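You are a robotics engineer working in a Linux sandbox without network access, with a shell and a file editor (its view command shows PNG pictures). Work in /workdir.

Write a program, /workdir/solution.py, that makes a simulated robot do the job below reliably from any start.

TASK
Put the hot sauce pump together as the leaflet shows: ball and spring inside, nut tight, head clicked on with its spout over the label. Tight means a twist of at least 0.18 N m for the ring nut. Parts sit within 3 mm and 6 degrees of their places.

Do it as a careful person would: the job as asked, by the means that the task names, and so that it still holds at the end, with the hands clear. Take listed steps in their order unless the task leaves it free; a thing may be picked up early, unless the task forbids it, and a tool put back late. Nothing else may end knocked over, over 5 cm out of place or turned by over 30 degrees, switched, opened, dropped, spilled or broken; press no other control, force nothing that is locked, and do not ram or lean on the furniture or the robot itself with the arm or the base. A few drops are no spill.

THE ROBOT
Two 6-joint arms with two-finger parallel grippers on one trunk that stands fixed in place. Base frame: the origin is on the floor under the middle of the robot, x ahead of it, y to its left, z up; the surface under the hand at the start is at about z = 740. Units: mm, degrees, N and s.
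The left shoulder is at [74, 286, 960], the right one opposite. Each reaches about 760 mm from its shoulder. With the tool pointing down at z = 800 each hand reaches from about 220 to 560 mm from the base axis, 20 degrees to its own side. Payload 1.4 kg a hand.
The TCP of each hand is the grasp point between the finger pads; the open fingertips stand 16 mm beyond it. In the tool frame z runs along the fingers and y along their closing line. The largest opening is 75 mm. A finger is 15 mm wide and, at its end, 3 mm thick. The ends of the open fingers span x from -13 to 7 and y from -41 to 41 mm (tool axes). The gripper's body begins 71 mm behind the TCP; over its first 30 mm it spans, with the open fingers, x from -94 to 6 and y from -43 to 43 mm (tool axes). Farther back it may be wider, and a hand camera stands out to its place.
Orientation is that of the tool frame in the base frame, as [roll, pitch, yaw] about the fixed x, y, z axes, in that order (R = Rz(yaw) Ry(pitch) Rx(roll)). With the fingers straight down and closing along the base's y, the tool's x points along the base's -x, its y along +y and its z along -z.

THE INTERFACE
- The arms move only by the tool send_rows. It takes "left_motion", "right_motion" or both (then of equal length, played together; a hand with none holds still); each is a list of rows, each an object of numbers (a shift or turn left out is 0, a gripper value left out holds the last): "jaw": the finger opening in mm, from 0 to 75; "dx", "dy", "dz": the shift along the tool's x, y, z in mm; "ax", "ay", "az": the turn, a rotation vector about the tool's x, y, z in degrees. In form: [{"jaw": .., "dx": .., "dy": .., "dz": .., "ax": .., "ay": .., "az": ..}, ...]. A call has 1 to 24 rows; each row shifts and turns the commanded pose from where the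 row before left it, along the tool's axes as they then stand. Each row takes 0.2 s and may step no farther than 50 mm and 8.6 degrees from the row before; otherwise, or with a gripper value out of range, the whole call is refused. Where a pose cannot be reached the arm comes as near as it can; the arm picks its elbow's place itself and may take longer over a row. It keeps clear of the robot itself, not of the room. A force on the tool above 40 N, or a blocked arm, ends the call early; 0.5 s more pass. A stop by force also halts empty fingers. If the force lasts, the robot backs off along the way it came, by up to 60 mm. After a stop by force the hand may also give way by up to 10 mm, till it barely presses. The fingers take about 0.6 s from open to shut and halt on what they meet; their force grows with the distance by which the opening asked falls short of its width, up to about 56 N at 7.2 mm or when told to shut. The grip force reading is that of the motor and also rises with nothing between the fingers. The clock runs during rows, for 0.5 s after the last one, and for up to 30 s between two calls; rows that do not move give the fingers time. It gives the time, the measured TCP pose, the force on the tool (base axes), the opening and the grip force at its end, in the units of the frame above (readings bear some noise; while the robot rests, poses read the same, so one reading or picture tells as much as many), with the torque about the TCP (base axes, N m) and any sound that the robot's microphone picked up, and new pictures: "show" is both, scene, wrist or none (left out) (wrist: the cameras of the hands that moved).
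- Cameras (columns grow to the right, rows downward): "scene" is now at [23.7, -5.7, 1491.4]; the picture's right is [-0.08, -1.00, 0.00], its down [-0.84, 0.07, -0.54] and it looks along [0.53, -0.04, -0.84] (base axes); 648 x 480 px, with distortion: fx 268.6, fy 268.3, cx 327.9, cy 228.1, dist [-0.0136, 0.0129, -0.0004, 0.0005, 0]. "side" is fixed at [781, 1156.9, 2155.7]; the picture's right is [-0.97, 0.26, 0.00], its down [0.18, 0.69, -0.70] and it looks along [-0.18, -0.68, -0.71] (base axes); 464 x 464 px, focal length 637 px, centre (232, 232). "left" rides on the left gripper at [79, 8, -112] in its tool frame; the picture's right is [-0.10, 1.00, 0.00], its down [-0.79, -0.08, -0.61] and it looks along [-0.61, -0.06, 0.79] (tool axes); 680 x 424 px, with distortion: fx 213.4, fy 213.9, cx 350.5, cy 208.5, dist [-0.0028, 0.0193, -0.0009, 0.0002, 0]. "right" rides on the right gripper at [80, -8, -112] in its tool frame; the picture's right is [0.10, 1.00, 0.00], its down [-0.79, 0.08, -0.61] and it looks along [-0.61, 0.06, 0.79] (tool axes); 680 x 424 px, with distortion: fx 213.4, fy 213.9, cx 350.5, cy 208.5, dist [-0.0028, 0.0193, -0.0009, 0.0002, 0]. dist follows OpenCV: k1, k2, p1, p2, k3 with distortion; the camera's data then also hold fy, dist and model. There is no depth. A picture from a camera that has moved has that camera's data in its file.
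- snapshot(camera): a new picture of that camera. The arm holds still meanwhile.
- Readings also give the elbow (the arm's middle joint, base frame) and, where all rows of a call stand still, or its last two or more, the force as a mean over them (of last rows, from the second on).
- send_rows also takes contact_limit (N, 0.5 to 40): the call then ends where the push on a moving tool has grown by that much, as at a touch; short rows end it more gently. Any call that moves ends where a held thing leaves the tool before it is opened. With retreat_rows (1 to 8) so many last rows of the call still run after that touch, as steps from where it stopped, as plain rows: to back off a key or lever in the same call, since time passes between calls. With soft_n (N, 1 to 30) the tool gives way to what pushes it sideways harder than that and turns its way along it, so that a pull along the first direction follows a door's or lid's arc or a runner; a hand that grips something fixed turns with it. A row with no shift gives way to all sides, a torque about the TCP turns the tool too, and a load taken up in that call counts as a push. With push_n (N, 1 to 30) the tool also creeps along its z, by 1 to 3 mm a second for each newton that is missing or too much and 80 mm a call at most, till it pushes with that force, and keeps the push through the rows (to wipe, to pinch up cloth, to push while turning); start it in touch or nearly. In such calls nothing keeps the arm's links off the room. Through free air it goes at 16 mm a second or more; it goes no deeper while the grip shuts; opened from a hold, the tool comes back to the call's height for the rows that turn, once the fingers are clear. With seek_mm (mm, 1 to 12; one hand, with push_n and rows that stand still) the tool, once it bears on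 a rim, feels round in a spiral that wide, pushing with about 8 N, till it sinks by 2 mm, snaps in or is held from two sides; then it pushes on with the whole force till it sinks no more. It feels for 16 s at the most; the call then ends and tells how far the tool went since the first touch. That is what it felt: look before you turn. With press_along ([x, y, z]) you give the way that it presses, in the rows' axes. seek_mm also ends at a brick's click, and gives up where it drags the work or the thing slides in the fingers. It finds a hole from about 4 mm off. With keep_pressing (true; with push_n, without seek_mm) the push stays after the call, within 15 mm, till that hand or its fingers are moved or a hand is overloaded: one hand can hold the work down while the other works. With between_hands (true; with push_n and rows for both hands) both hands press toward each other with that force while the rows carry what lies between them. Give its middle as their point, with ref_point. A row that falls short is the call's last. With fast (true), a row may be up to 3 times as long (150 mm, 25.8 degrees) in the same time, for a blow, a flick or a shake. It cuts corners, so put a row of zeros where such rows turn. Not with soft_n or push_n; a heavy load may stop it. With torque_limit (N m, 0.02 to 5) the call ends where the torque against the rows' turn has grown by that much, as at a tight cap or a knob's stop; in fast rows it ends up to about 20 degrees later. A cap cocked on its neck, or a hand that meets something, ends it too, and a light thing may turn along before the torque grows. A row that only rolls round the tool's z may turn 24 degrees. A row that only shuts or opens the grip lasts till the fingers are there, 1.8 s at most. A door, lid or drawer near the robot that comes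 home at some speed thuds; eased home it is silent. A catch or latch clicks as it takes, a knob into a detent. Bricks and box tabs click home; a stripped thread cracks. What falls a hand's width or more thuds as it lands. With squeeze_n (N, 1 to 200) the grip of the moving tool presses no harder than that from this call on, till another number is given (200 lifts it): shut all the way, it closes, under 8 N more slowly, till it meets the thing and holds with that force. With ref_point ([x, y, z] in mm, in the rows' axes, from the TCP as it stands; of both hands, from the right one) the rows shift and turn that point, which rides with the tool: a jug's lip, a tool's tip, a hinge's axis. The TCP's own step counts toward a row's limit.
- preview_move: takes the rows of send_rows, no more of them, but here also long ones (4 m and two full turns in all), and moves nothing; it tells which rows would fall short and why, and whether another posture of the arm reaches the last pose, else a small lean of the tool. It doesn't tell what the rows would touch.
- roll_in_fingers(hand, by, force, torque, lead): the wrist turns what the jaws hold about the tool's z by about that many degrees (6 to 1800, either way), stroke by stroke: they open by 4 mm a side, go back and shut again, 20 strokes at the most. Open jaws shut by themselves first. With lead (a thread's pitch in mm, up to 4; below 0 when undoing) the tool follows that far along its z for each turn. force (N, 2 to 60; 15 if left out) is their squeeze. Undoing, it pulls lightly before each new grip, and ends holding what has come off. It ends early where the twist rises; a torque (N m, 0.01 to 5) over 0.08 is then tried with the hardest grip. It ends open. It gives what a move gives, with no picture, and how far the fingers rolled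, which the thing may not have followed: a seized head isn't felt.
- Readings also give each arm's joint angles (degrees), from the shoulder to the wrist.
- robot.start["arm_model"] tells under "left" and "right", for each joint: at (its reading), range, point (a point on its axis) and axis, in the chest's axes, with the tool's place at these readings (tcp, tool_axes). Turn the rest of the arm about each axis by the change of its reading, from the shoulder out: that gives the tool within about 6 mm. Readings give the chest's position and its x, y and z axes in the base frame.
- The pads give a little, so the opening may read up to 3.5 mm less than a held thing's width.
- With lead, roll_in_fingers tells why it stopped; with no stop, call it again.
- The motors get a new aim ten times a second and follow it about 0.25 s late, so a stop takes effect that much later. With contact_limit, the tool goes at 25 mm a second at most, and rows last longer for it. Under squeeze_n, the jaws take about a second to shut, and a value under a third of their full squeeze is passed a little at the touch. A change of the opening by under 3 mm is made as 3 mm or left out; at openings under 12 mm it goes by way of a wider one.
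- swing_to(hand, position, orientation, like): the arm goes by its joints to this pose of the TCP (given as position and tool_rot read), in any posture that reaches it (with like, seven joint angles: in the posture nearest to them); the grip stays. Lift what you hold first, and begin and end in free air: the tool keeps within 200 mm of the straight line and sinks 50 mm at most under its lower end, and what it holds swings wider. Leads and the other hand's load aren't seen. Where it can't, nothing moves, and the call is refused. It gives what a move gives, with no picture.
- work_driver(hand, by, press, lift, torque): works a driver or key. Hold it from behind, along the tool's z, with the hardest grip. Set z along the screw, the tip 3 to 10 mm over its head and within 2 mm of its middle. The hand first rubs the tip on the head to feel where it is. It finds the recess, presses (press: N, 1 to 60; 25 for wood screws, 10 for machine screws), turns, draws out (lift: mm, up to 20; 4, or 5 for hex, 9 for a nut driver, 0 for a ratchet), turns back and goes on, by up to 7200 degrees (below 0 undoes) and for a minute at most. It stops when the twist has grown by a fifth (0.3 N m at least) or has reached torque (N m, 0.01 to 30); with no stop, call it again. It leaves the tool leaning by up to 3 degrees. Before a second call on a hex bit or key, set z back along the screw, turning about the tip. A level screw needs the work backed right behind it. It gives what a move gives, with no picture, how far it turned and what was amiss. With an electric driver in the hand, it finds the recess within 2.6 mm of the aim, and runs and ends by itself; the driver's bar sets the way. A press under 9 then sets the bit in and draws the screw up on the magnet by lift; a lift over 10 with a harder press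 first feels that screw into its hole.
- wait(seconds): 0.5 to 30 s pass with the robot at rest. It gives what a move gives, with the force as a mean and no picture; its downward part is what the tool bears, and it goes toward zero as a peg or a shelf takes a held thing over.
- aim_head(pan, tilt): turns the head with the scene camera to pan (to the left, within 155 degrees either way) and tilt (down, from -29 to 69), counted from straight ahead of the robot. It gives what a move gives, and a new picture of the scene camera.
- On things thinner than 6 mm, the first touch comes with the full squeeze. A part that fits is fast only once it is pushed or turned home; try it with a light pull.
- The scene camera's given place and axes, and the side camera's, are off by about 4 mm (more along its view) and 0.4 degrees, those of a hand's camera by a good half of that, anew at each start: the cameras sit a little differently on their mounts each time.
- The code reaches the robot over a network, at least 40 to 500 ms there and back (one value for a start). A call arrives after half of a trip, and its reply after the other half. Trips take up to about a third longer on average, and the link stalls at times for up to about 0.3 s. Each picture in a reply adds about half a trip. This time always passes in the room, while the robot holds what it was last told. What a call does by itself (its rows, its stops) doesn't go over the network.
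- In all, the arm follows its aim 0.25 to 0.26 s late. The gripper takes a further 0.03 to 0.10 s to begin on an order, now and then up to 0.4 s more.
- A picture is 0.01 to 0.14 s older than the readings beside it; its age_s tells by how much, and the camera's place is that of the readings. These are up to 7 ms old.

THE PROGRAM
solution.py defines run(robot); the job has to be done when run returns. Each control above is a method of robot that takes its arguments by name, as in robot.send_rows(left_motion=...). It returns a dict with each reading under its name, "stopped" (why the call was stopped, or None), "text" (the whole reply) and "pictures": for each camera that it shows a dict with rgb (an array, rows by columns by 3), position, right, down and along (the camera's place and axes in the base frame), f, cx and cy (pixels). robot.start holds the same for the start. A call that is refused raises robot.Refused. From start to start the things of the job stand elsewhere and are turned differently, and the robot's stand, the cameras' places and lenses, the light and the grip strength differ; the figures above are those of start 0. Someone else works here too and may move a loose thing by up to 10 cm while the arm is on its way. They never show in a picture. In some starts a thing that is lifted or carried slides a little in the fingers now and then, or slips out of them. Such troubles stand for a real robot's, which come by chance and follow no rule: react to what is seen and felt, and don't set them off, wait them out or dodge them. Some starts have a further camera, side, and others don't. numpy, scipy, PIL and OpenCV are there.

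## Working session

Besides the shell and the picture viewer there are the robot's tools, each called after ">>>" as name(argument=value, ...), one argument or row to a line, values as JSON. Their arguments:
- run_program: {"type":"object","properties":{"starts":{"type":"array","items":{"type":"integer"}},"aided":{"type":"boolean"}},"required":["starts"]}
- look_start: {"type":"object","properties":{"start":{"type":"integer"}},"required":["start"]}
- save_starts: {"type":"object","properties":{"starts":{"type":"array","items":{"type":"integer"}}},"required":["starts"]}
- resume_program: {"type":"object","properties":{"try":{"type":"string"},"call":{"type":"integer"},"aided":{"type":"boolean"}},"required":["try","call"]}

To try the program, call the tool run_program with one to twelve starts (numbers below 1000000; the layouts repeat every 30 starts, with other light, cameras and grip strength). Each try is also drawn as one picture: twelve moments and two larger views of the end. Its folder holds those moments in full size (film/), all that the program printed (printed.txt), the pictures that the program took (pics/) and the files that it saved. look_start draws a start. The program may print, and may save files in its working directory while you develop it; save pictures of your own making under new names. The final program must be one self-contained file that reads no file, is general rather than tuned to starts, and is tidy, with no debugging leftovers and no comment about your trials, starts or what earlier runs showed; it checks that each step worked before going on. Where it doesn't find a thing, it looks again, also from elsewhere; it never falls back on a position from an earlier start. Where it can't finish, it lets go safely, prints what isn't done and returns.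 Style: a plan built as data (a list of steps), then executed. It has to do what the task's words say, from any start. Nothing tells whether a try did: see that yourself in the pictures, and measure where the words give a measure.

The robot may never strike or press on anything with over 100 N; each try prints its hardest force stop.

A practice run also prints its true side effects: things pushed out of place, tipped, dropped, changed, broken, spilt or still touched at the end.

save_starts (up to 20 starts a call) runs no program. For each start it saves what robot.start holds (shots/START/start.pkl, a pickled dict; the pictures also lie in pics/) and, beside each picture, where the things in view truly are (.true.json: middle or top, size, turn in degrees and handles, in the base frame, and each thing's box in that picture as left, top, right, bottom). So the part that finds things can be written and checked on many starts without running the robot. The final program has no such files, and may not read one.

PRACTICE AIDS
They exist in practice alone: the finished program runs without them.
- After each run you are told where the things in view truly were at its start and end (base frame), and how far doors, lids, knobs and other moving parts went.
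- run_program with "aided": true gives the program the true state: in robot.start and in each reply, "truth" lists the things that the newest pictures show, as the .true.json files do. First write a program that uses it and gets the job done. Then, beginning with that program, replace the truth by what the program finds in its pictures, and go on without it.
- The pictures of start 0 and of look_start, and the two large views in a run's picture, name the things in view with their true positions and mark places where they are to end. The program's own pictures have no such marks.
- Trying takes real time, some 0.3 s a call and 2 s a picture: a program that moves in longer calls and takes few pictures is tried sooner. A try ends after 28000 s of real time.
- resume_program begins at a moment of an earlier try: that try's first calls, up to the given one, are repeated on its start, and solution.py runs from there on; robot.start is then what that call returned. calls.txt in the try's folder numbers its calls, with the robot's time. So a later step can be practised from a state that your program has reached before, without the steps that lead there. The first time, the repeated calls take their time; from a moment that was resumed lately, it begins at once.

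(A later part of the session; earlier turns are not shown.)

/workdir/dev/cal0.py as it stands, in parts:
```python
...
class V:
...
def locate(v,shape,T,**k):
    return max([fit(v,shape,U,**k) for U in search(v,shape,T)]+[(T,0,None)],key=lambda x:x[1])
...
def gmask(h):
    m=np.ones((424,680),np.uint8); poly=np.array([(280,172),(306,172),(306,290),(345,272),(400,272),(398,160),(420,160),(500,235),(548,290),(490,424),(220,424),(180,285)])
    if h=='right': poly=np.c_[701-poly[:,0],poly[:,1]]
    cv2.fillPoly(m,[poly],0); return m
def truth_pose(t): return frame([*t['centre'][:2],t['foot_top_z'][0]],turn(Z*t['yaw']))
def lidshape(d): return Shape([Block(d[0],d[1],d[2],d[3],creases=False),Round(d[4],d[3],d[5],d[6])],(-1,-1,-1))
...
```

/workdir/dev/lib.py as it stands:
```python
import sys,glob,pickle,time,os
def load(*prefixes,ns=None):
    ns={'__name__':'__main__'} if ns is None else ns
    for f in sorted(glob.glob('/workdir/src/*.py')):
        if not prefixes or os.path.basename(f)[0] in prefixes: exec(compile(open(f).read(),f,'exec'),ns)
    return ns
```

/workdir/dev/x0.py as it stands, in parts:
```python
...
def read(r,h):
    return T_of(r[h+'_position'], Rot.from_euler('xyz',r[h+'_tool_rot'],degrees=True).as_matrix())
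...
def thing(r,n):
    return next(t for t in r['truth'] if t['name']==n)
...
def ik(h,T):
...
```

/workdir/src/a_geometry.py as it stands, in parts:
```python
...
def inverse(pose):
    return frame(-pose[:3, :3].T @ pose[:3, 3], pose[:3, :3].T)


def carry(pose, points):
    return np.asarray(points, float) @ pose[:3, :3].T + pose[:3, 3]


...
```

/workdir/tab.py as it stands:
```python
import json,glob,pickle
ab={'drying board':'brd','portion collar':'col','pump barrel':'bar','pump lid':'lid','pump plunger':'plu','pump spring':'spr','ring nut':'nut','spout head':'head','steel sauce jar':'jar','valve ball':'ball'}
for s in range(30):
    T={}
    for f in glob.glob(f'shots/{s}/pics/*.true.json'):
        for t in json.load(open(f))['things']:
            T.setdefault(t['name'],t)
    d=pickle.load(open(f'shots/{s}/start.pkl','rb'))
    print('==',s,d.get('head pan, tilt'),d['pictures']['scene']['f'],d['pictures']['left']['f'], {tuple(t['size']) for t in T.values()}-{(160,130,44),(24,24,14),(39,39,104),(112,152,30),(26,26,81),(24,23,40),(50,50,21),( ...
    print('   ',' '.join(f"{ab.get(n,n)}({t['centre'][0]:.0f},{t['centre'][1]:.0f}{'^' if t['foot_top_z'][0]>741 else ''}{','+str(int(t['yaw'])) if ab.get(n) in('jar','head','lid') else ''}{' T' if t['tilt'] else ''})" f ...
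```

```bash
cd /workdir; cat dev/cal0.py; cat dev/errfit.py; cat dev/fingers.py; cat dev/plot.py dev/mos.py; tail -60 solution.py
```

```text
from lib import *; load('a','b',ns=globals())
from scipy.optimize import least_squares
import x0
np.set_printoptions(precision=2,suppress=True,linewidth=160)
class V:
    def __init__(s,p,mask=None):
        s.rgb=p['rgb']; s.pose=frame(p['position'],Rotation.from_matrix(np.c_[p['right'],p['down'],p['along']]).as_matrix())
        s.f=np.array([p['f'],p.get('fy',p['f'])]); s.c=np.array([p['cx'],p['cy']]); s.k=p.get('dist',np.zeros(5))
        im=cv2.GaussianBlur(s.rgb.astype(np.float32),(0,0),.7); s.gx=cv2.Sobel(im,-1,1,0,ksize=1)/2; s.gy=cv2.Sobel(im,-1,0,1,ksize=1)/2
        s.mask=np.ones(s.rgb.shape[:2],np.uint8) if mask is None else mask
    def px(s,P):
        x=P[:,:2]/np.maximum(P[:,2:],1); r=(x*x).sum(1,keepdims=True); k=s.k; xy=x[:,:1]*x[:,1:]
        x=x*(1+k[0]*r+k[1]*r*r+k[4]*r**3)+np.c_[2*k[2]*xy+k[3]*(r+2*x[:,:1]**2),k[2]*(r+2*x[:,1:]**2)+2*k[3]*xy]
        return x*s.f+s.c-OFF
OFF=0.0
def samp(im,uv): 
    uv=uv.astype(np.float32); return cv2.remap(im,uv[...,0],uv[...,1],cv2.INTER_LINEAR)
def sample(v,shape,T,pitch=2):  # T cam<-body
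    eye=inverse(T)[:3,3]; P,D,O,out=shape.edges(eye,pitch)
    ok=shape.depth(eye,P+0.15*O+unit(eye-P)*.3)<.05
    beyond=eye+(P+O*.7-eye)*3; out=out&(shape.depth(eye,beyond)<.05)
    C=carry(T,P); u=v.px(C); t=unit(v.px(carry(T,P+.1*D))-u); n=np.c_[-t[:,1],t[:,0]]; n*=np.sign(((v.px(carry(T,P+.1*O))-u)*n).sum(1))[:,None]
    H,W=v.mask.shape; ok&=(C[:,2]>20)&(u[:,0]>3)&(u[:,1]>3)&(u[:,0]<W-4)&(u[:,1]<H-4)
    ok[ok]=v.mask[u[ok,1].astype(int),u[ok,0].astype(int)]>0
    return P,u,n,out,ok
def resp(v,uv,n,out,tint):
    gx,gy=samp(v.gx,uv),samp(v.gy,uv); nx,ny=n[:,None,None,0],n[:,None,None,1]
    d=gx*nx+gy*ny; c=gy*nx-gx*ny; s=np.sqrt((d*d).mean(2))-.7*np.sqrt((c*c).mean(2))
    if any(tint): s=np.where(out[:,None]&(d@np.array(tint,np.float32)>0),0,s)
    return np.maximum(s,0)
def match(v,u,n,out,tint,sig):
    ts=np.arange(-math.ceil(2.5*sig)-1,math.ceil(2.5*sig)+1.1,1.); s=resp(v,u[:,None]+ts[None,:,None]*n[:,None],n,out,tint)
    pk=(s[:,1:-1]>=s[:,:-2])&(s[:,1:-1]>s[:,2:]); q=s[:,1:-1]**2/(s[:,1:-1]**2+9)
    sc=pk*q*np.exp(-ts[1:-1]**2/2/sig**2); j=sc.argmax(1); i=np.arange(len(u)); a,b,c=s[i,j],s[i,j+1],s[i,j+2]
    return ts[j+1]+np.clip(.5*(a-c)/np.minimum(a-2*b+c,-1e-6),-.5,.5),(q*pk)[i,j]
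def fit(v,shape,T,sigs=(6,4,3,2,1.5,1,1),prior=(30,8),pitch=2):
    T0=T.copy()
    for sig in sigs:
        P,u,n,out,ok=sample(v,shape,T,pitch)
        if ok.sum()<10: return T,0,None
        P,u,n,out=P[ok],u[ok],n[ok],out[ok]; t,w=match(v,u,n,out,shape.tint,sig); m=u+t[:,None]*n
        for it in range(3):
            r=((v.px(carry(T,P))-m)*n).sum(1)
            J=np.array([(((v.px(carry(nudged(T,d*.01),P))-m)*n).sum(1)-r)/.01 for d in np.eye(6)]).T
            ww=w/(1+(r/(.5*sig))**2); L=np.diag(1/np.repeat(prior,3)**2.)
            T=nudged(T,-np.linalg.solve(J.T@(J*ww[:,None])+L,J.T@(ww*r)+L@gap(T,T0)))
    r=((v.px(carry(T,P))-m)*n).sum(1)
    return T,float((w*np.exp(-r**2/2/.5**2)).mean()),(P,m,n,w,r,ok)
def search(v,shape,T,R=36,k=3):
    P,u,n,out,ok=sample(v,shape,T,4); u,n,out=u[ok],n[ok],out[ok]
    if len(u)<10: return []
    g=np.arange(-R,R+1,1.5); S=np.stack(np.meshgrid(g,g),-1).reshape(-1,2)
    s=resp(v,u[:,None]+S[None],n,out,shape.tint); s=(s/(s+4)).mean(0).reshape(len(g),-1); s=cv2.GaussianBlur(s,(0,0),1.2)
    pk=np.flatnonzero((s==ndimage.maximum_filter(s,5)).ravel()); pk=pk[np.argsort(-s.ravel()[pk])[:k]]
    c=carry(T,P[ok]).mean(0)
    return [frame((0,0,0),swing_onto(c,c+np.r_[S[i]/v.f*c[2],0]))@T for i in pk]
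def locate(v,shape,T,**k):
    return max([fit(v,shape,U,**k) for U in search(v,shape,T)]+[(T,0,None)],key=lambda x:x[1])
def draw(v,shape,T,res=None,half=None,size=400,g=.6):
    P,u,n,out,ok=sample(v,shape,T,2); u=u[ok]
    if not len(u): return np.zeros((size,size,3),np.uint8)
    c=(u.min(0)+u.max(0))/2; h=half or (u.max(0)-u.min(0)).max()/2+8; k=size/2/h
    M=np.array([[-k,0,size/2+k*c[0]],[0,-k,size/2+k*c[1]]]); im=cv2.warpAffine((255*(v.rgb[:,:,::-1]/255.)**g).astype(np.uint8),M,(size,size),flags=cv2.INTER_CUBIC)
    for p in u@M[:,:2].T+M[:,2]: cv2.circle(im,tuple((p*8).astype(int)),8,(0,255,0),-1,cv2.LINE_AA,3)
    return im
def gmask(h):
    m=np.ones((424,680),np.uint8); poly=np.array([(280,172),(306,172),(306,290),(345,272),(400,272),(398,160),(420,160),(500,235),(548,290),(490,424),(220,424),(180,285)])
    if h=='right': poly=np.c_[701-poly[:,0],poly[:,1]]
    cv2.fillPoly(m,[poly],0); return m
def truth_pose(t): return frame([*t['centre'][:2],t['foot_top_z'][0]],turn(Z*t['yaw']))
def lidshape(d): return Shape([Block(d[0],d[1],d[2],d[3],creases=False),Round(d[4],d[3],d[5],d[6])],(-1,-1,-1))
if __name__=='__main__' and sys.argv[0].endswith('cal0.py'):
    from plot import grid
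    sh=lidshape([56,76,10,13,21,30,17]); ims=[]
    for run in ('007_start2','007_start4'):
        L=[r for r in pickle.load(open(f'../runs/{run}/log.pkl','rb')) if r['tag']=='lid']
        for r in L[::4]:
            h=r['hand']; v=V(r['pictures'][h],gmask(h)); W=truth_pose(x0.thing(r,'pump lid'))
            t=time.time(); T,sc,res=locate(v,sh,inverse(v.pose)@W)
            cam=W@inverse(T); tool=x0.read(r,h); true=cam@inverse(v.pose)@tool
            print(h,round(sc,2),gap(true,tool),x0.joints(r,h),round(time.time()-t,2)); ims.append(draw(v,sh,T))
    grid(ims[:6]+ims[-6:],4,'../v/a.png')
from cal0 import *
D=pickle.load(open('err.pkl','rb'))
for (run,h),O in D.items():
    def model(P,q,tool,cam,mode,qc):
        dq=P[:6].copy()
        if mode==1:
            a2=np.radians(q[1]);a3=np.radians(q[1]+q[2]-13.8);a4=np.radians(q[1]+q[2]+q[3])
            dq[1]+=P[15]*np.sin(a2)+P[16]*np.sin(a3); dq[2]+=P[17]*np.sin(a3)+P[18]*np.sin(a4); dq[3]+=P[19]*np.sin(a4)
        if mode>=2: dq+=P[20:26]*np.tanh((qc-q)/.3)
        T=x0.fk(h,q+dq)@inverse(x0.fk(h,q))@tool
        return T@nudged(inverse(tool)@cam,P[6:12])
    for mode in (0,1,2):
        def res(P,full=False):
            o=[]
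            for q,tool,cam,T,W,qc in O:
                W2=nudged(W,np.r_[P[12:14],0,0,0,P[14]]); C=model(P,q,tool,cam,mode,qc)
                o.append(gap(inverse(C)@W2,T)*[1,1,1,3,3,3])
            o=np.array(o)
            return o if full else np.r_[o.ravel(),P[:6]/3,P[6:9]/2.3,P[9:12]/.25,P[12:15]/.3,P[15:]/2]
        s=least_squares(res,np.zeros(26),loss='soft_l1'); o=res(s.x,True)
        print(run,h,mode,'dq',s.x[:6],'cam',s.x[6:12],s.x[15:20] if mode else '',s.x[20:] if mode>1 else '','\n     med res',np.median(np.abs(o),0)*1.48/[1,1,1,3,3,3])
from cal0 import *
from plot import grid
# own-camera finger outline: outer edge (x=XF, y=w/2+t(z)), slanted edge (x(z), y=w/2)
obs=[]
for s in range(30):
    d=pickle.load(open(f'../shots/{s}/start.pkl','rb'))
    for h in ('left','right'): obs.append(((s,h),V(d['pictures'][h]),d[h+'_width'],x0.read(d,h)))
for run,s in (('007_start2',2),('007_start4',4)):
    for r in pickle.load(open(f'../runs/{run}/log.pkl','rb')):
        h=r['hand']
        if r['tag']=='jaw' and r[h+'_width']>25: obs.append(((s,h),V(r['pictures'][h]),r[h+'_width'],x0.read(r,h)))
NOM={h:frame(np.mean([(inverse(o[3])@o[1].pose)[:3,3] for o in obs if o[0][1]==h],0),Rotation.from_matrix([(inverse(o[3])@o[1].pose)[:3,:3] for o in obs if o[0][1]==h]).mean().as_matrix()) for h in ('left','right')}
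for h in NOM: print(h,NOM[h][:3,3],Rotation.from_matrix(NOM[h][:3,:3]).as_rotvec(degrees=True), np.std([(inverse(o[3])@o[1].pose)[:3,3] for o in obs if o[0][1]==h],0))
ZK=np.array([13,6,-4,-15,-30,-45]); 
def wire(d,w):
    t=d[:6]; xs=d[6:12]; P=[];D=[];O=[]
    for s in (-1,1):
        for pts,o in ((np.c_[np.full(6,d[12]),s*(w/2+t),ZK],[0,s,0]),(np.c_[xs,np.full(6,s*w/2),ZK],[0,-s,0]),(np.array([[d[13],s*(w/2+.8),16],[d[13],s*(w/2+2.2),16]]),[0,0,1])):
            for a,b in zip(pts,pts[1:]):
                k=(np.arange(5)[:,None]+.5)/5; P.append(a+k*(b-a)); D.append(np.tile(unit(b-a),(5,1))); O.append(np.tile(o,(5,1)))
    return np.vstack(P),np.vstack(D),np.vstack(O).astype(float)
d=np.array([3.5,5,8,12,19,27,-8,-12,-18,-26,-38,-58,6,4.])
mount={o[0]:np.zeros(3) for o in obs}; keys=list(mount)
def geo(o,d,m):
    T=inverse(moved(NOM[o[0][1]],m)); P,D,O=wire(d,o[2]); v=o[1]; u=v.px(carry(T,P)); t=unit(v.px(carry(T,P+.1*D))-u); n=np.c_[-t[:,1],t[:,0]]; n*=np.sign(((v.px(carry(T,P+.1*O))-u)*n).sum(1))[:,None]
    return u,n
for o in obs[:60]:
    best=(-1,None)
    u,n=geo(o,d,np.zeros(3)); g=np.arange(-10,10.1,1); S=np.stack(np.meshgrid(g,g),-1).reshape(-1,2)
    s=resp(o[1],u[:,None]+S[None],n,np.ones(len(u),bool),(-1,-1,-1)); s=cv2.GaussianBlur((s/(s+8)).mean(0).reshape(21,21),(0,0),1.5); sh=S[s.argmax()]
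    mount[o[0]]=-NOM[o[0][1]][:3,:3]@np.r_[sh*140/213,0]
for sig in (4,4,3,3,2,2,2,1.5,1.5,1,1,1):
    N=14+3*len(keys); H=np.zeros((N,N)); b=np.zeros(N); sc=[]
    for o in obs:
        m=mount[o[0]]; u,n=geo(o,d,m); t,w=match(o[1],u,n,np.ones(len(u),bool),(-1,-1,-1),sig); w=w/(1+(t/(.5*sig))**2); sc.append(np.median(np.abs(t)))
        J=[((geo(o,d+e*.01,m)[0]-u)*n).sum(1)/.01 for e in np.eye(14)]+[((geo(o,d,m+e*.01)[0]-u)*n).sum(1)/.01 for e in np.eye(3)]
        J=np.array(J).T; k=keys.index(o[0]); ix=np.r_[:14,14+3*k:17+3*k]; H[np.ix_(ix,ix)]+=J.T@(J*w[:,None]); b[ix]+=J.T@(w*t)
    H[np.arange(14),np.arange(14)]+=.5; H[12,12]+=1e6; H[np.arange(14,N),np.arange(14,N)]+=1/4; b[14:]-=np.concatenate([mount[k] for k in keys])/4
    for ax in range(3):
        e=np.zeros(N); e[14+ax::3]=1; H+=np.outer(e,e)*100; b-=e*100*sum(mount[k][ax] for k in keys)
    x=np.linalg.solve(H,b); d+=x[:14]
    for i,k in enumerate(keys): mount[k]=mount[k]+x[14+3*i:17+3*i]
print(d,np.mean(sc),np.sort(sc)[-6:]); M=np.array(list(mount.values())); print(M.std(0),np.abs(M).max(0)); print([(k,mount[k]) for k in keys if k[0] in(2,4)])
ims=[]
for o in obs[:4]+obs[-4:]:
    u,n=geo(o,d,mount[o[0]]); k=2.2; im=cv2.resize((255*(o[1].rgb[155:300,230:470,::-1]/255.)**.6).astype(np.uint8),None,fx=k,fy=k,interpolation=cv2.INTER_CUBIC)
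    for p in (u-[230,155]+.5)*k-.5: cv2.circle(im,tuple((p*8).astype(int)),8,(0,255,0),-1,cv2.LINE_AA,3)
    ims.append(im)
grid(ims[:3]+ims[-3:],3,'../v/a.png')
import cv2,numpy as np
def plot(series,title='',W=500,H=380,lines=True):
    im=np.full((H,W,3),255,np.uint8); X=np.concatenate([s[0] for s in series]);Y=np.concatenate([s[1] for s in series])
    x0,x1,y0,y1=X.min(),X.max()+1e-9,Y.min(),Y.max()+1e-9
    f=lambda x,y:(int(50+(x-x0)/(x1-x0)*(W-60)),int(H-25-(y-y0)/(y1-y0)*(H-50)))
    for t in np.linspace(0,1,5):
        x,y=x0+t*(x1-x0),y0+t*(y1-y0); cv2.line(im,f(x,y0),f(x,y1),(225,)*3); cv2.line(im,f(x0,y),f(x1,y),(225,)*3)
        cv2.putText(im,'%.3g'%x,(f(x,y0)[0]-20,H-8),0,.4,(0,0,0)); cv2.putText(im,'%.3g'%y,(2,f(x0,y)[1]+4),0,.4,(0,0,0))
    for (x,y),c in zip(series,[(200,0,0),(0,0,220),(0,150,0),(0,140,220),(160,0,160),(0,0,0),(160,160,0)]*5):
        P=[f(a,b) for a,b in zip(x,y)]
        for i,p in enumerate(P):
            cv2.circle(im,p,2,c,-1)
            if i and lines: cv2.line(im,P[i-1],p,c)
    cv2.putText(im,title,(55,15),0,.5,(0,0,0)); return im
def grid(ims,cols,out):
    ims=list(ims)
    while len(ims)%cols: ims.append(np.zeros_like(ims[0]))
    cv2.imwrite(out,np.vstack([np.hstack(ims[i:i+cols]) for i in range(0,len(ims),cols)]))
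import sys,glob,cv2,numpy as np
# mos.py out cols scale crop(x0,y0,x1,y1|-) files...
out,cols,sc,crop=sys.argv[1],int(sys.argv[2]),float(sys.argv[3]),sys.argv[4]
ims=[]
for f in sys.argv[5:]:
    i=cv2.imread(f)
    if crop!='-':
        x0,y0,x1,y1=map(int,crop.split(',')); i=i[y0:y1,x0:x1]
    i=cv2.resize(i,None,fx=sc,fy=sc,interpolation=cv2.INTER_CUBIC if sc>1 else cv2.INTER_AREA)
    cv2.putText(i,f.split('/')[-1][:-4],(3,14),0,.5,(0,255,255),1); ims.append(i)
H=max(i.shape[0] for i in ims);W=max(i.shape[1] for i in ims)
ims=[np.pad(i,((0,H-i.shape[0]),(0,W-i.shape[1]),(0,0))) for i in ims]
while len(ims)%cols: ims.append(np.zeros_like(ims[0]))
cv2.imwrite(out,np.vstack([np.hstack(ims[i:i+cols]) for i in range(0,len(ims),cols)]))
        r=s.r.swing_to(hand=h,position=[float(x) for x in T[:3,3]],orientation=[float(x) for x in Rot.from_matrix(T[:3,:3]).as_euler('xyz',degrees=True)])
        s.cmd[h]=T.copy(); return s.rec('swing',r,hand=h)
    def save(s): pickle.dump(s.log,open('log.pkl','wb'))
    def sh(s,tag,h):
        r=s.last; d=np.linalg.inv(s.cmd[h])@read(r,h)
        print(tag,r['clock'],r[h+'_position'],'err',np.round(read(r,h)[:3,3]-s.cmd[h][:3,3],1),np.round(Rot.from_matrix(d[:3,:3]).as_rotvec(degrees=True),1),'F',r[h+'_wrist_force'],r[h+'_moment'],'w',r[h+'_width'],r[h+'_grip_force'],r[h+'_joint angles'],r['stopped'])
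def thing(r,n):
    return next(t for t in r['truth'] if t['name']==n)
SIDE={'left':-1,'right':1}
def fk(h,q):
    s=SIDE[h]; M=Rz(s*q[0]); p=np.array([60,-300.*s,959.6])+M@[20.5,0,0]
    M=M@Ry(q[1]); p=p+M@[0,0,264]
    M=M@Ry(q[2]); p=p+M@[-60,0,244.9]
    M=M@Ry(q[3]); p=p+M@[0,0,74]
    M=M@Rx(s*(q[4]-90)); p=p+M@[0,0,166]
    M=M@Rz(s*q[5]); return T_of(p+M@[44,0,0],M)
def ik(h,T):
    s=SIDE[h]; W=T[:3,3]-T[:3,:3]@[44,0,166]-[60,-300*s,959.6]
    a=math.degrees(math.atan2(W[1],W[0])); M=Rz(-a)@T[:3,:3]; z=M[:,2]
    b=-math.degrees(math.asin(z[1])); ph=math.degrees(math.atan2(z[0],z[2]))%360
    N=(Ry(ph)@Rx(b)).T@M; c=math.degrees(math.atan2(N[1,0],N[0,0]))
    r=math.hypot(W[0],W[1])-20.5-74*math.sin(math.radians(ph)); zz=W[2]-74*math.cos(math.radians(ph))
    l3=math.hypot(60,244.9); d=math.hypot(r,zz); cs=(d*d-264**2-l3**2)/(2*264*l3)
    if abs(cs)>1: return None
    e=math.acos(cs); q2=math.degrees(math.atan2(r,zz)-math.atan2(l3*math.sin(e),264+l3*math.cos(e))); q3=math.degrees(e+math.atan2(60,244.9))
    return np.array([s*a,q2,q3,ph-q2-q3,90+s*b,s*c])
def joints(r,h): return np.delete(np.array(r[h+'_joint angles']),2)
def goj(g,h,q,step=4,hold=0,**k):
    q0=ik(h,g.cmd[h]); n=max(1,math.ceil(np.abs(q-q0).max()/step*1.2))
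    while True:
        Ts=[g.cmd[h]]+[fk(h,q0+(q-q0)*i/n) for i in range(1,n+1)]
        if all(np.linalg.norm(a[:3,3]-b[:3,3])<45 and Rot.from_matrix(a[:3,:3].T@b[:3,:3]).magnitude()<.14 for a,b in zip(Ts,Ts[1:])): break
        n+=1
    return g.rows(h,Ts[1:]+[Ts[-1]]*hold,**k)
def run(robot):
    sys.stdout=open('out.txt','w')
    g=Rig(robot); st=robot.start; np.set_printoptions(precision=2,suppress=True,linewidth=150)
    park=np.array([-35,-10,95,70,90,0.])
    try:
        for h in BASE: goj(g,h,park)
        h='right'; p=[385,-40,830]; T=T_of(p,orient(az(h,p),8)); goj(g,h,ik(h,T_of([385,-40,920],T[:3,:3]))); g.go(h,T); g.swing(h,T); g.sh('swing',h); q0=ik(h,T)
        seq=list(np.arange(.2,1.01,.2))+list(np.arange(.8,-1.01,-.2))+list(np.arange(-.8,.61,.2))
        for tag,d in (('r1',[1,0,2,0,0,0]),('r2',[0,0,0,1.6,1.6,0])):
            for a in seq:
                g.rows(h,[fk(h,q0+a*np.array(d))]*2,show='wrist'); g.log[-1]['tag']=tag
        for k in range(5):
            g.rows(h,[fk(h,q0+a*np.array([.9,1.6,-1.6,1.5,1.3,2.5])) for a in [(-1)**(i//2+k)*(1-(i//2)/11) for i in range(22)]+[0,0]],show='wrist'); g.log[-1]['tag']='dith'
        g.go(h,T_of([385,-40,930],T[:3,:3]))
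        j=thing(st,'steel sauce jar'); c=np.array(j['centre']); n=Rz(j['yaw'])@[0,-1,0]; p=c+n*53*0+Rz(j['yaw'])@[0,-73,0]
        p=c+Rz(j['yaw'])@[-53,0,0]; R=orient(j['yaw'],0,90); R=Rz(j['yaw'])@Ry(-12)@Rz(-j['yaw'])@R
        for name,R in (('a',R),('b',R@Rz(180))):
            q=ik(h,T_of([p[0],p[1],900],R)); print(name,q)
            if q is not None and abs(q[5])<112: break
        goj(g,h,q); g.rows(h,[g.cmd[h]]*3,jaw=50,show='wrist'); g.sh('above',h)
        g.go(h,T_of([p[0],p[1],828],R),step=10,hold=3); g.sh('down',h)
        g.rows(h,[g.cmd[h]]*6,jaw=0,show='wrist'); g.sh('grip',h)
        for z in (850,870,890,910,930,900,880,860,850,840):
            g.go(h,T_of([p[0],p[1],z],R),step=8,hold=3,show='scene' if z==930 else 'none'); g.sh('lift %d'%z,h); print(thing(g.last,'steel sauce jar'),g.last.get('right_mean force'))
        g.rows(h,[g.cmd[h]]*5,jaw=45); g.go(h,T_of([p[0],p[1],910],R),step=10,jaw=45)
    finally: g.save(); sys.stdout.flush()
```

```bash
cd /workdir/dev; cat > bl.py <<'E'
from cal0 import *
from plot import *
L=pickle.load(open('../runs/009_start2/log.pkl','rb'))
sh=lidshape([56,76,8,12,21,30,17.1]); h='right'; out={}
Tprev=None
for r in L:
    if r['tag'] in('r1','r2','dith'):
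        v=V(r['pictures'][h],gmask(h)); W=truth_pose(x0.thing(r,'pump lid'))
        T,sc,res=locate(v,sh,inverse(v.pose)@W)
        cam=W@inverse(T); tool=x0.read(r,h); true=cam@inverse(v.pose)@tool
        # image-based: position of the neck top centre in read-camera frame -> world
        p=carry(v.pose@T,[0,0,30])
        print(r['tag'],round(sc,2),'cmd',x0.ik(h,r['cmd'][h]),'read',x0.ik(h,tool),'err',gap(true,tool),p)
E
python bl.py
```

```text
r1 0.7 cmd [38.86 39.98 84.64 47.78 90.    0.  ] read [38.83 39.17 84.16 48.07 89.58  0.53] err [ 1.46 -2.71 -0.   -1.3  -0.67  2.58] [371.44 -43.25 769.98]
r1 0.69 cmd [39.06 39.98 85.04 47.78 90.    0.  ] read [39.   39.14 84.87 47.88 89.57  0.5 ] err [ 2.53 -3.77 -0.12 -1.22 -0.66  2.41] [370.52 -42.47 770.12]
r1 0.69 cmd [39.26 39.98 85.44 47.78 90.   -0.  ] read [39.07 39.15 84.87 47.87 89.58  0.56] err [ 2.79 -4.28 -0.1  -1.2  -0.67  2.36] [370.26 -42.   770.11]
r1 0.7 cmd [39.46 39.98 85.84 47.78 90.    0.  ] read [39.14 39.13 85.06 47.8  89.57  0.53] err [ 3.26 -4.49  0.05 -1.22 -0.68  2.3 ] [369.81 -41.8  769.95]
r1 0.7 cmd [39.66 39.98 86.24 47.78 90.   -0.  ] read [39.16 39.19 85.56 47.85 89.56  0.46] err [ 2.97 -4.44 -0.04 -1.31 -0.72  2.26] [370.16 -41.94 770.05]
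r1 0.7 cmd [39.46 39.98 85.84 47.78 90.    0.  ] read [39.16 39.27 85.44 47.99 89.55  0.35] err [ 3.04 -4.35 -0.01 -1.27 -0.66  2.31] [370.14 -42.06 770.02]
r1 0.7 cmd [39.26 39.98 85.44 47.78 90.   -0.  ] read [39.15 39.19 85.55 47.86 89.54  0.34] err [ 2.81 -4.43 -0.19 -1.3  -0.67  2.32] [370.37 -41.96 770.2 ]
r1 0.71 cmd [39.06 39.98 85.04 47.78 90.    0.  ] read [39.09 39.17 85.56 47.87 89.65  0.38] err [ 2.54 -3.71 -0.02 -1.23 -0.69  2.43] [370.6  -42.72 770.04]
r1 0.69 cmd [38.86 39.98 84.64 47.78 90.    0.  ] read [38.93 39.18 85.41 47.81 89.64  0.32] err [ 1.98 -3.14 -0.2  -1.21 -0.63  2.6 ] [371.2  -43.24 770.21]
r1 0.7 cmd [38.66 39.98 84.24 47.78 90.    0.  ] read [38.81 39.24 85.11 47.95 89.64  0.31] err [ 1.43 -2.71 -0.18 -1.27 -0.62  2.67] [371.73 -43.55 770.19]
r1 0.7 cmd [38.46 39.98 83.84 47.78 90.    0.  ] read [38.71 39.24 84.25 47.81 89.65  0.31] err [ 1.35 -2.5  -0.09 -1.24 -0.67  2.62] [371.59 -43.5  770.1 ]
r1 0.7 cmd [38.26 39.98 83.44 47.78 90.   -0.  ] read [38.63 39.26 84.09 47.95 89.65  0.33] err [ 1.28 -2.69 -0.19 -1.34 -0.61  2.65] [371.75 -43.16 770.19]
r1 0.7 cmd [38.06 39.98 83.04 47.78 90.   -0.  ] read [38.37 39.21 83.68 47.81 89.66  0.36] err [ 1.31 -2.35 -0.13 -1.32 -0.69  2.61] [371.57 -43.31 770.18]
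r1 0.69 cmd [37.86 39.98 82.64 47.78 90.    0.  ] read [38.11 39.29 83.5  47.91 89.65  0.31] err [ 1.19 -2.46  0.07 -1.35 -0.64  2.64] [371.79 -43.09 770.01]
r1 0.7 cmd [37.66 39.98 82.24 47.78 90.   -0.  ] read [37.95 39.33 82.73 47.94 89.66  0.35] err [ 1.23 -2.65 -0.12 -1.23 -0.64  2.64] [371.67 -42.79 770.23]
r1 0.68 cmd [37.86 39.98 82.64 47.78 90.    0.  ] read [38.02 39.32 82.72 47.96 89.67  0.41] err [ 1.63 -3.06 -0.16 -1.28 -0.63  2.6 ] [371.3  -42.33 770.26]
r1 0.69 cmd [38.06 39.98 83.04 47.78 90.   -0.  ] read [38.05 39.3  82.8  47.9  89.66  0.35] err [ 2.25 -3.25  0.11 -1.3  -0.66  2.5 ] [370.64 -42.14 770.01]
r1 0.7 cmd [38.26 39.98 83.44 47.78 90.   -0.  ] read [38.23 39.29 83.16 47.85 89.66  0.32] err [ 2.51 -4.18 -0.28 -1.31 -0.66  2.36] [370.46 -41.38 770.39]
r1 0.69 cmd [38.46 39.98 83.84 47.78 90.    0.  ] read [38.24 39.26 83.57 47.77 89.66  0.34] err [ 2.97 -4.68 -0.14 -1.29 -0.64  2.33] [370.11 -40.99 770.26]
r1 0.69 cmd [38.66 39.98 84.24 47.78 90.    0.  ] read [38.32 39.37 83.94 47.88 89.65  0.32] err [ 3.06 -4.66  0.19 -1.31 -0.65  2.31] [370.07 -41.14 769.94]
r1 0.7 cmd [38.86 39.98 84.64 47.78 90.    0.  ] read [38.52 39.31 84.45 47.84 89.65  0.31] err [ 3.15 -4.55 -0.19 -1.31 -0.64  2.27] [370.04 -41.42 770.29]
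r1 0.69 cmd [39.06 39.98 85.04 47.78 90.    0.  ] read [38.66 39.27 84.66 47.76 89.65  0.35] err [ 3.11 -4.48 -0.04 -1.26 -0.64  2.29] [370.06 -41.61 770.12]
r1 0.7 cmd [39.26 39.98 85.44 47.78 90.   -0.  ] read [38.81 39.31 85.3  47.69 89.64  0.31] err [ 3.37 -4.54 -0.14 -1.32 -0.67  2.26] [369.85 -41.68 770.22]
r2 0.69 cmd [38.66 39.98 84.24 48.1  90.32  0.  ] read [38.66 39.3  85.32 47.68 89.75  0.36] err [ 2.03 -3.55 -0.3  -1.3  -0.64  2.47] [371.23 -42.69 770.37]
r2 0.71 cmd [38.66 39.98 84.24 48.42 90.64  0.  ] read [38.7  39.4  85.02 47.99 90.15  0.4 ] err [ 2.48 -3.89 -0.16 -1.23 -0.61  2.47] [370.84 -42.35 770.25]
r2 0.71 cmd [38.66 39.98 84.24 48.74 90.96  0.  ] read [38.66 39.35 85.06 48.29 90.25  0.35] err [ 2.09 -3.29 -0.1  -1.22 -0.65  2.53] [371.22 -42.99 770.21]
r2 0.69 cmd [38.66 39.98 84.24 49.06 91.28  0.  ] read [38.64 39.31 85.08 48.31 90.64  0.33] err [ 2.12 -3.26 -0.02 -1.23 -0.61  2.53] [371.27 -42.97 770.15]
r2 0.7 cmd [38.66 39.98 84.24 49.38 91.6   0.  ] read [38.61 39.36 84.9  48.75 90.64  0.31] err [ 2.02 -3.13  0.05 -1.28 -0.6   2.51] [371.4  -43.08 770.08]
r2 0.7 cmd [38.66 39.98 84.24 49.06 91.28  0.  ] read [38.7  39.41 84.7  49.   90.64  0.3 ] err [ 2.53 -3.59  0.01 -1.23 -0.59  2.44] [370.9  -42.67 770.12]
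r2 0.7 cmd [38.66 39.98 84.24 48.74 90.96  0.  ] read [38.76 39.4  84.65 48.95 90.74  0.36] err [ 2.59 -3.93  0.01 -1.28 -0.56  2.45] [370.86 -42.26 770.12]
r2 0.72 cmd [38.66 39.98 84.24 48.42 90.64  0.  ] read [38.65 39.37 84.71 48.83 90.64  0.35] err [ 2.29 -3.65  0.13 -1.32 -0.66  2.52] [371.05 -42.46 770.03]
r2 0.7 cmd [38.66 39.98 84.24 48.1  90.32  0.  ] read [38.7  39.39 84.61 48.7  90.64  0.3 ] err [ 2.54 -4.06  0.14 -1.36 -0.61  2.43] [370.84 -41.98 770.  ]
r2 0.7 cmd [38.66 39.98 84.24 47.78 90.    0.  ] read [38.57 39.38 84.61 48.61 90.33  0.27] err [ 2.26 -3.34 -0.21 -1.43 -0.67  2.52] [371.01 -42.61 770.35]
r2 0.68 cmd [38.66 39.98 84.24 47.46 89.68  0.  ] read [38.65 39.38 84.64 48.39 90.15  0.34] err [ 2.41 -3.82 -0.05 -1.42 -0.69  2.5 ] [370.8  -42.14 770.16]
r2 0.69 cmd [38.66 39.98 84.24 47.14 89.36  0.  ] read [38.62 39.42 84.53 48.25 89.94  0.32] err [ 2.14 -3.96  0.01 -1.55 -0.61  2.5 ] [371.13 -41.85 770.07]
r2 0.69 cmd [38.66 39.98 84.24 46.82 89.04  0.  ] read [38.62 39.42 84.57 47.31 89.75  0.32] err [ 2.49 -3.87 -0.47 -1.49 -0.7   2.44] [370.56 -41.89 770.53]
r2 0.69 cmd [38.66 39.98 84.24 46.5  88.72  0.  ] read [38.58 39.41 84.56 47.32 89.24  0.28] err [ 2.2  -3.67 -0.35 -1.49 -0.76  2.48] [370.73 -42.12 770.39]
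r2 0.69 cmd [38.66 39.98 84.24 46.18 88.4   0.  ] read [38.66 39.42 84.51 46.96 89.04  0.26] err [ 2.41 -4.1  -0.4  -1.46 -0.76  2.41] [370.46 -41.7  770.42]
r2 0.69 cmd [38.66 39.98 84.24 46.5  88.72  0.  ] read [38.67 39.43 84.52 46.85 89.04  0.26] err [ 2.33 -4.01 -0.33 -1.42 -0.74  2.38] [370.55 -41.83 770.33]
r2 0.7 cmd [38.66 39.98 84.24 46.82 89.04  0.  ] read [38.63 39.43 84.5  46.87 89.04  0.23] err [ 2.21 -3.78 -0.36 -1.42 -0.71  2.43] [370.69 -42.05 770.35]
r2 0.68 cmd [38.66 39.98 84.24 47.14 89.36  0.  ] read [38.71 39.4  84.54 46.85 89.15  0.31] err [ 2.42 -3.99 -0.45 -1.32 -0.67  2.38] [370.53 -41.96 770.45]
r2 0.69 cmd [38.66 39.98 84.24 47.46 89.68  0.  ] read [38.68 39.39 84.58 46.82 89.24  0.27] err [ 2.36 -3.58 -0.27 -1.33 -0.69  2.45] [370.57 -42.33 770.28]
r2 0.69 cmd [38.66 39.98 84.24 47.78 90.    0.  ] read [38.68 39.5  84.41 47.78 89.44  0.28] err [ 2.21 -3.39 -0.2  -1.3  -0.63  2.48] [370.88 -42.66 770.22]
r2 0.7 cmd [38.66 39.98 84.24 48.1  90.32  0.  ] read [38.54 39.47 84.48 47.75 89.45  0.34] err [ 1.69 -2.59 -0.08 -1.31 -0.66  2.6 ] [371.36 -43.42 770.11]
r2 0.69 cmd [38.66 39.98 84.24 48.42 90.64  0.  ] read [38.65 39.5  84.4  48.4  89.83  0.24] err [ 2.01 -3.33 -0.31 -1.23 -0.61  2.49] [371.21 -42.85 770.37]
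r2 0.72 cmd [38.66 39.98 84.24 48.74 90.96  0.  ] read [38.57 39.36 84.59 48.35 90.24  0.27] err [ 2.17 -2.69 -0.33 -1.23 -0.66  2.56] [371.04 -43.44 770.44]
dith 0.7 cmd [38.66 39.98 84.24 47.78 90.    0.  ] read [38.61 39.94 83.98 48.19 90.02  0.11] err [ 2.63 -4.3  -0.18 -1.4  -0.63  2.44] [370.6  -41.61 770.27]
dith 0.71 cmd [38.66 39.98 84.24 47.78 90.    0.  ] read [38.72 39.88 84.26 47.66 90.09 -0.08] err [ 1.72 -2.96 -0.34 -1.4  -0.69  2.61] [371.35 -42.95 770.4 ]
dith 0.71 cmd [38.66 39.98 84.24 47.78 90.    0.  ] read [38.62 39.89 84.44 47.57 90.1   0.02] err [ 2.1  -3.39 -0.31 -1.38 -0.69  2.52] [371.05 -42.57 770.4 ]
dith 0.71 cmd [38.66 39.98 84.24 47.78 90.    0.  ] read [38.64 39.97 84.21 47.82 89.99 -0.06] err [ 2.39 -3.71 -0.36 -1.39 -0.71  2.47] [370.73 -42.25 770.45]
dith 0.69 cmd [38.66 39.98 84.24 47.78 90.    0.  ] read [38.56 40.24 84.38 47.88 90.   -0.04] err [ 2.21 -3.51 -0.53 -1.36 -0.56  2.56] [371.15 -42.58 770.61]
```

View /workdir/start0/pics/000_scene.png

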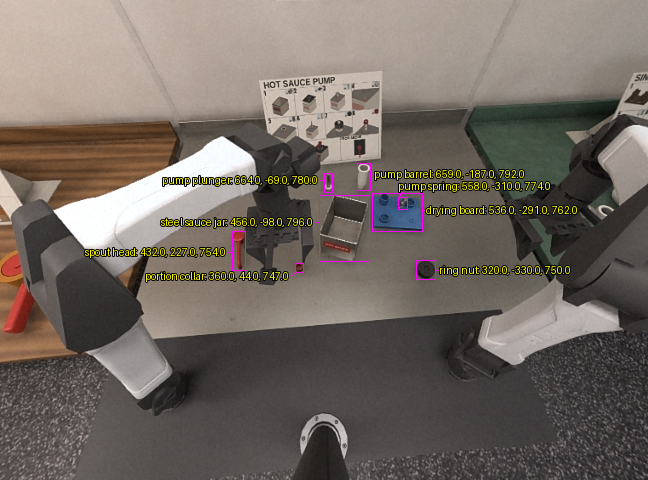

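```bash
cd /workdir; python tab.py; ls runs/009_start2 runs/005_start1/pics | head -80
```

```text
== 0 [-4.7, 57.6] 268.6 213.4 set() 740.0
    brd(536,-291) col(360,44) bar(659,-187) lid(542,109,-93) plu(664,-69) spr(558,-310^) nut(320,-330) head(432,227,-85) jar(456,-98,-112)
== 1 [7.5, 60.5] 338.5 213.4 set() 740.0
    brd(470,-180) col(446,368) bar(550,-292) lid(330,175,68) plu(435,-34) spr(341,-180) nut(336,7) head(575,380,-68) jar(563,145,80) ball(554,13)
== 2 [-4.3, 59.4] 339.8 213.4 set() 740.0
    brd(345,-229) col(386,54) bar(259,-193) lid(374,-48,-86) plu(353,-395) spr(416,-194^) nut(533,-423) head(556,259,-15) jar(568,6,32) ball(349,-268^)
== 3 [-8.1, 56.4] 256.9 213.4 set() 740.0
    brd(535,-305) col(396,183) bar(578,-446) lid(500,93,85) plu(574,-293^) spr(657,-277) nut(366,-368) head(542,258,-180) jar(403,-108,-74) ball(405,-226)
== 4 [-5.4, 55.9] 288.4 213.4 set() 740.0
    brd(470,-280) col(506,-52) bar(603,16) lid(429,75,-80) plu(399,-29) spr(592,-144) nut(423,-511) head(583,296,8) jar(346,-123,90) ball(354,-239)
== 5 [-3.7, 58.1] 269.8 213.4 set() 740.0
    brd(480,-280) col(523,303) bar(480,-322^) lid(628,-61,172) plu(626,-217) spr(400,-416) nut(484,-471) head(540,152,-35) jar(409,-84,-115) ball(560,-410)
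== 6 [8.2, 52.8] 306.9 213.4 set() 740.0
    brd(520,-180) col(573,351) bar(429,-224) lid(581,166,-156) plu(405,-86) spr(511,-274) nut(637,-176) head(498,352,173) jar(538,-7,-92) ball(553,-314)
== 7 [-3.1, 51.7] 298.7 213.4 set() 740.0
    brd(488,-212) col(453,198) bar(406,-117) lid(704,198,98) plu(448,-349) spr(520,-505) nut(652,-505) head(544,154,17) jar(633,-53,-175) ball(433,-51)
== 8 [-12.1, 60.7] 310.5 213.4 set() 740.0
    brd(536,-402) col(665,-15) bar(527,-306) lid(337,84,-110) plu(588,-277) spr(410,-469) nut(448,-231) head(633,103,-66) jar(437,-117,-90) ball(558,-584)
== 9 None 663.0 213.4 {(420.0, 193.0, 265.0)} 740.0
    brd(470,-330) col(386,-103) bar(360,-136) pump leaflet(719,-160) lid(411,2,-81) plu(566,-375) spr(337,-259) nut(469,-484) head(614,141,77) jar(505,-163,-100) ball(436,-538)
== 10 [-13.0, 59.5] 336.9 213.4 set() 733.0
    brd(467,-291) col(416,-28) bar(406,-483) lid(431,203,-14) plu(399,-147 T) spr(339,-31) nut(246,-229) head(604,109,70) jar(554,-85,-168) ball(568,-345)
== 11 [-21.2, 58.9] 325.3 213.4 set() 740.0
    brd(576,-344) col(348,-167) bar(362,-37) lid(500,65,-112) plu(606,-146) spr(629,-304^) nut(396,-519) head(443,233,76) jar(489,-141,17) ball(392,-359)
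== 12 [-0.4, 60.2] 296.0 213.4 set() 740.0
    brd(378,-246) col(566,185) bar(409,-346) lid(448,127,85) plu(598,-43) spr(292,-155 T) nut(632,-127) head(518,294,-167) jar(470,-50,-98) ball(545,-386)
== 13 [-10.4, 59.9] 274.9 213.4 set() 740.0
    brd(539,-333) col(309,55) bar(471,-561) lid(496,37,-76) plu(352,-451) spr(392,-484) nut(311,-227) head(579,241,-87) jar(477,-133,101) ball(539,-297^)
== 14 [-5.7, 61.3] 306.2 213.4 set() 736.0
    brd(473,-239) col(386,307) bar(555,-391) lid(345,133,-38) plu(380,-180) spr(452,-353 T) nut(610,-35) head(558,275,8) jar(472,-49,-92) ball(390,-399)
== 15 [9.4, 48.7] 311.8 213.4 set() 740.0
    brd(493,-163) col(475,383) bar(433,-79) lid(498,282,-91) plu(364,-93) spr(451,-181^) nut(399,-319) head(330,198,-4) jar(554,117,-124)
== 16 [-12.3, 63.0] 323.6 213.4 set() 740.0
    brd(395,-268) col(378,-101) bar(387,-275^) lid(251,128,-169) plu(474,-411) spr(361,-153 T) nut(601,-218) head(498,198,86) jar(545,-61,-127) ball(533,-462)
== 17 [-11.1, 60.1] 282.2 213.4 set() 740.0
    brd(610,-217) col(445,161) bar(483,-387) lid(594,153,-101) plu(394,-113) spr(596,-224^) nut(388,-199) head(313,-13,-29) jar(511,-22,-3) ball(533,-375)
== 18 None 663.0 213.4 set() 740.0
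    brd(470,-330) col(489,151) bar(611,-76) lid(621,99,163) plu(358,-403) spr(354,-67) nut(266,-358) head(439,244,96) jar(471,-140,-89) ball(552,-395)
== 19 [-9.9, 62.1] 259.6 213.4 set() 740.0
    brd(470,-280) col(343,32) bar(346,-160) lid(571,221,179) plu(392,-438) spr(465,-419) nut(218,-191) head(598,-40,8) jar(462,-58,-95) ball(439,-467)
== 20 [5.5, 55.3] 352.7 213.4 set() 736.0
    col(435,102) bar(417,-25) lid(478,280,-78) plu(629,-195) spr(423,-268) nut(580,-340) head(695,237,15) jar(584,60,46) ball(401,-105 T)
== 21 [-0.4, 58.0] 344.8 213.4 set() 740.0
    brd(470,-130) col(383,136) bar(562,-56) lid(553,256,-120) plu(376,-200) spr(471,-331) nut(288,-311) head(399,398,-85) jar(573,64,-10) ball(335,-67)
== 22 [-13.9, 55.6] 320.2 213.4 set() 740.0
    col(649,-97) bar(383,-117) lid(532,60,-73) plu(490,-525) spr(553,-316^) nut(537,-455) head(659,-251,-33) jar(513,-154,8) ball(440,-432)
== 23 [-9.2, 62.7] 299.6 213.4 set() 740.0
    brd(479,-189) col(377,-14) bar(331,-229) lid(263,218,-87) plu(474,-194^) spr(593,-168) nut(408,-408) head(485,220,173) jar(521,-1,-112) ball(429,-120^)
== 24 [-5.1, 56.2] 328.9 213.4 set() 731.0
    brd(392,-204) col(612,213) bar(347,-264^) lid(459,95,-85) plu(434,-356 T) spr(578,-347) nut(428,-421) head(465,237,140) jar(572,-94,-19) ball(337,-334)
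== 25 [-5.7, 51.6] 284.5 213.4 set() 740.0
    col(449,241) bar(539,-290) lid(682,163,-138) plu(542,-219) spr(698,22) nut(467,-97) head(656,382,132) jar(481,117,99) ball(507,-16)
== 26 [-8.4, 60.3] 339.8 213.4 set() 740.0
    brd(463,-261) col(319,-116) bar(480,-458) lid(317,107,-114) plu(432,-271^) spr(585,-257) nut(244,-314) head(449,302,36) jar(585,15,70)
== 27 [2.3, 61.6] 294.2 213.4 set() 740.0
    brd(469,-259) col(412,77) bar(331,-269) lid(265,-24,163) plu(428,-395) spr(507,-419) nut(613,-169) head(418,336,-148) jar(552,-27,48) ball(513,-320^)
== 28 [-15.0, 59.2] 335.0 213.4 set() 740.0
    brd(470,-318) col(522,168) bar(516,-541) lid(503,11,79) plu(550,-436) spr(454,-326^) nut(248,-265) head(398,194,87) jar(520,-145,-95) ball(337,-170)
== 29 [-4.1, 56.3] 343.0 213.4 set() 740.0
    brd(570,-130) col(507,229) bar(480,173) lid(617,185,2) plu(446,-226) spr(439,-138) nut(609,-277) head(371,199,-134) jar(719,-1,6) ball(713,108)
runs/005_start1/pics:
000_left.json
000_left.png
000_right.json
000_right.png
000_scene.json
000_scene.png
003_left.json
003_left.png
004_left.json
004_left.png
006_left.json
006_left.png
010_left.json
010_left.png
011_left.json
011_left.png
013_left.json
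013_left.png
017_left.json
017_left.png
018_left.json
018_left.png
020_left.json
020_left.png
024_left.json
024_left.png
025_left.json
025_left.png
027_left.json
027_left.png
033_right.json
033_right.png
035_right.json
035_right.png
036_right.json
036_right.png
040_right.json
040_right.png
042_right.json
042_right.png
043_right.json
043_right.png
047_right.json
047_right.png
049_right.json
049_right.png
050_right.json
050_right.png

runs/009_start2:
calls.txt
film
film.png
log.pkl
out.txt
pics
printed.txt
solution.py
```

```bash
cd /workdir; python dev/mos.py v/a.png 4 0.72 90,0,620,330 runs/005_start1/pics/0{03,06,11,17,20,25}_left.png runs/005_start1/pics/0{33,36,40,43,47,50}_right.png; ls runs/005_start1/pics | wc -l; ls runs/005_start1/pics | grep png | tr '\n' ' '; ls v
```

```text
48
000_left.png 000_right.png 000_scene.png 003_left.png 004_left.png 006_left.png 010_left.png 011_left.png 013_left.png 017_left.png 018_left.png 020_left.png 024_left.png 025_left.png 027_left.png 033_right.png 035_right.png 036_right.png 040_right.png 042_right.png 043_right.png 047_right.png 049_right.png 050_right.png a.png
b.png
g0.png
g1.png
leaf.png
```

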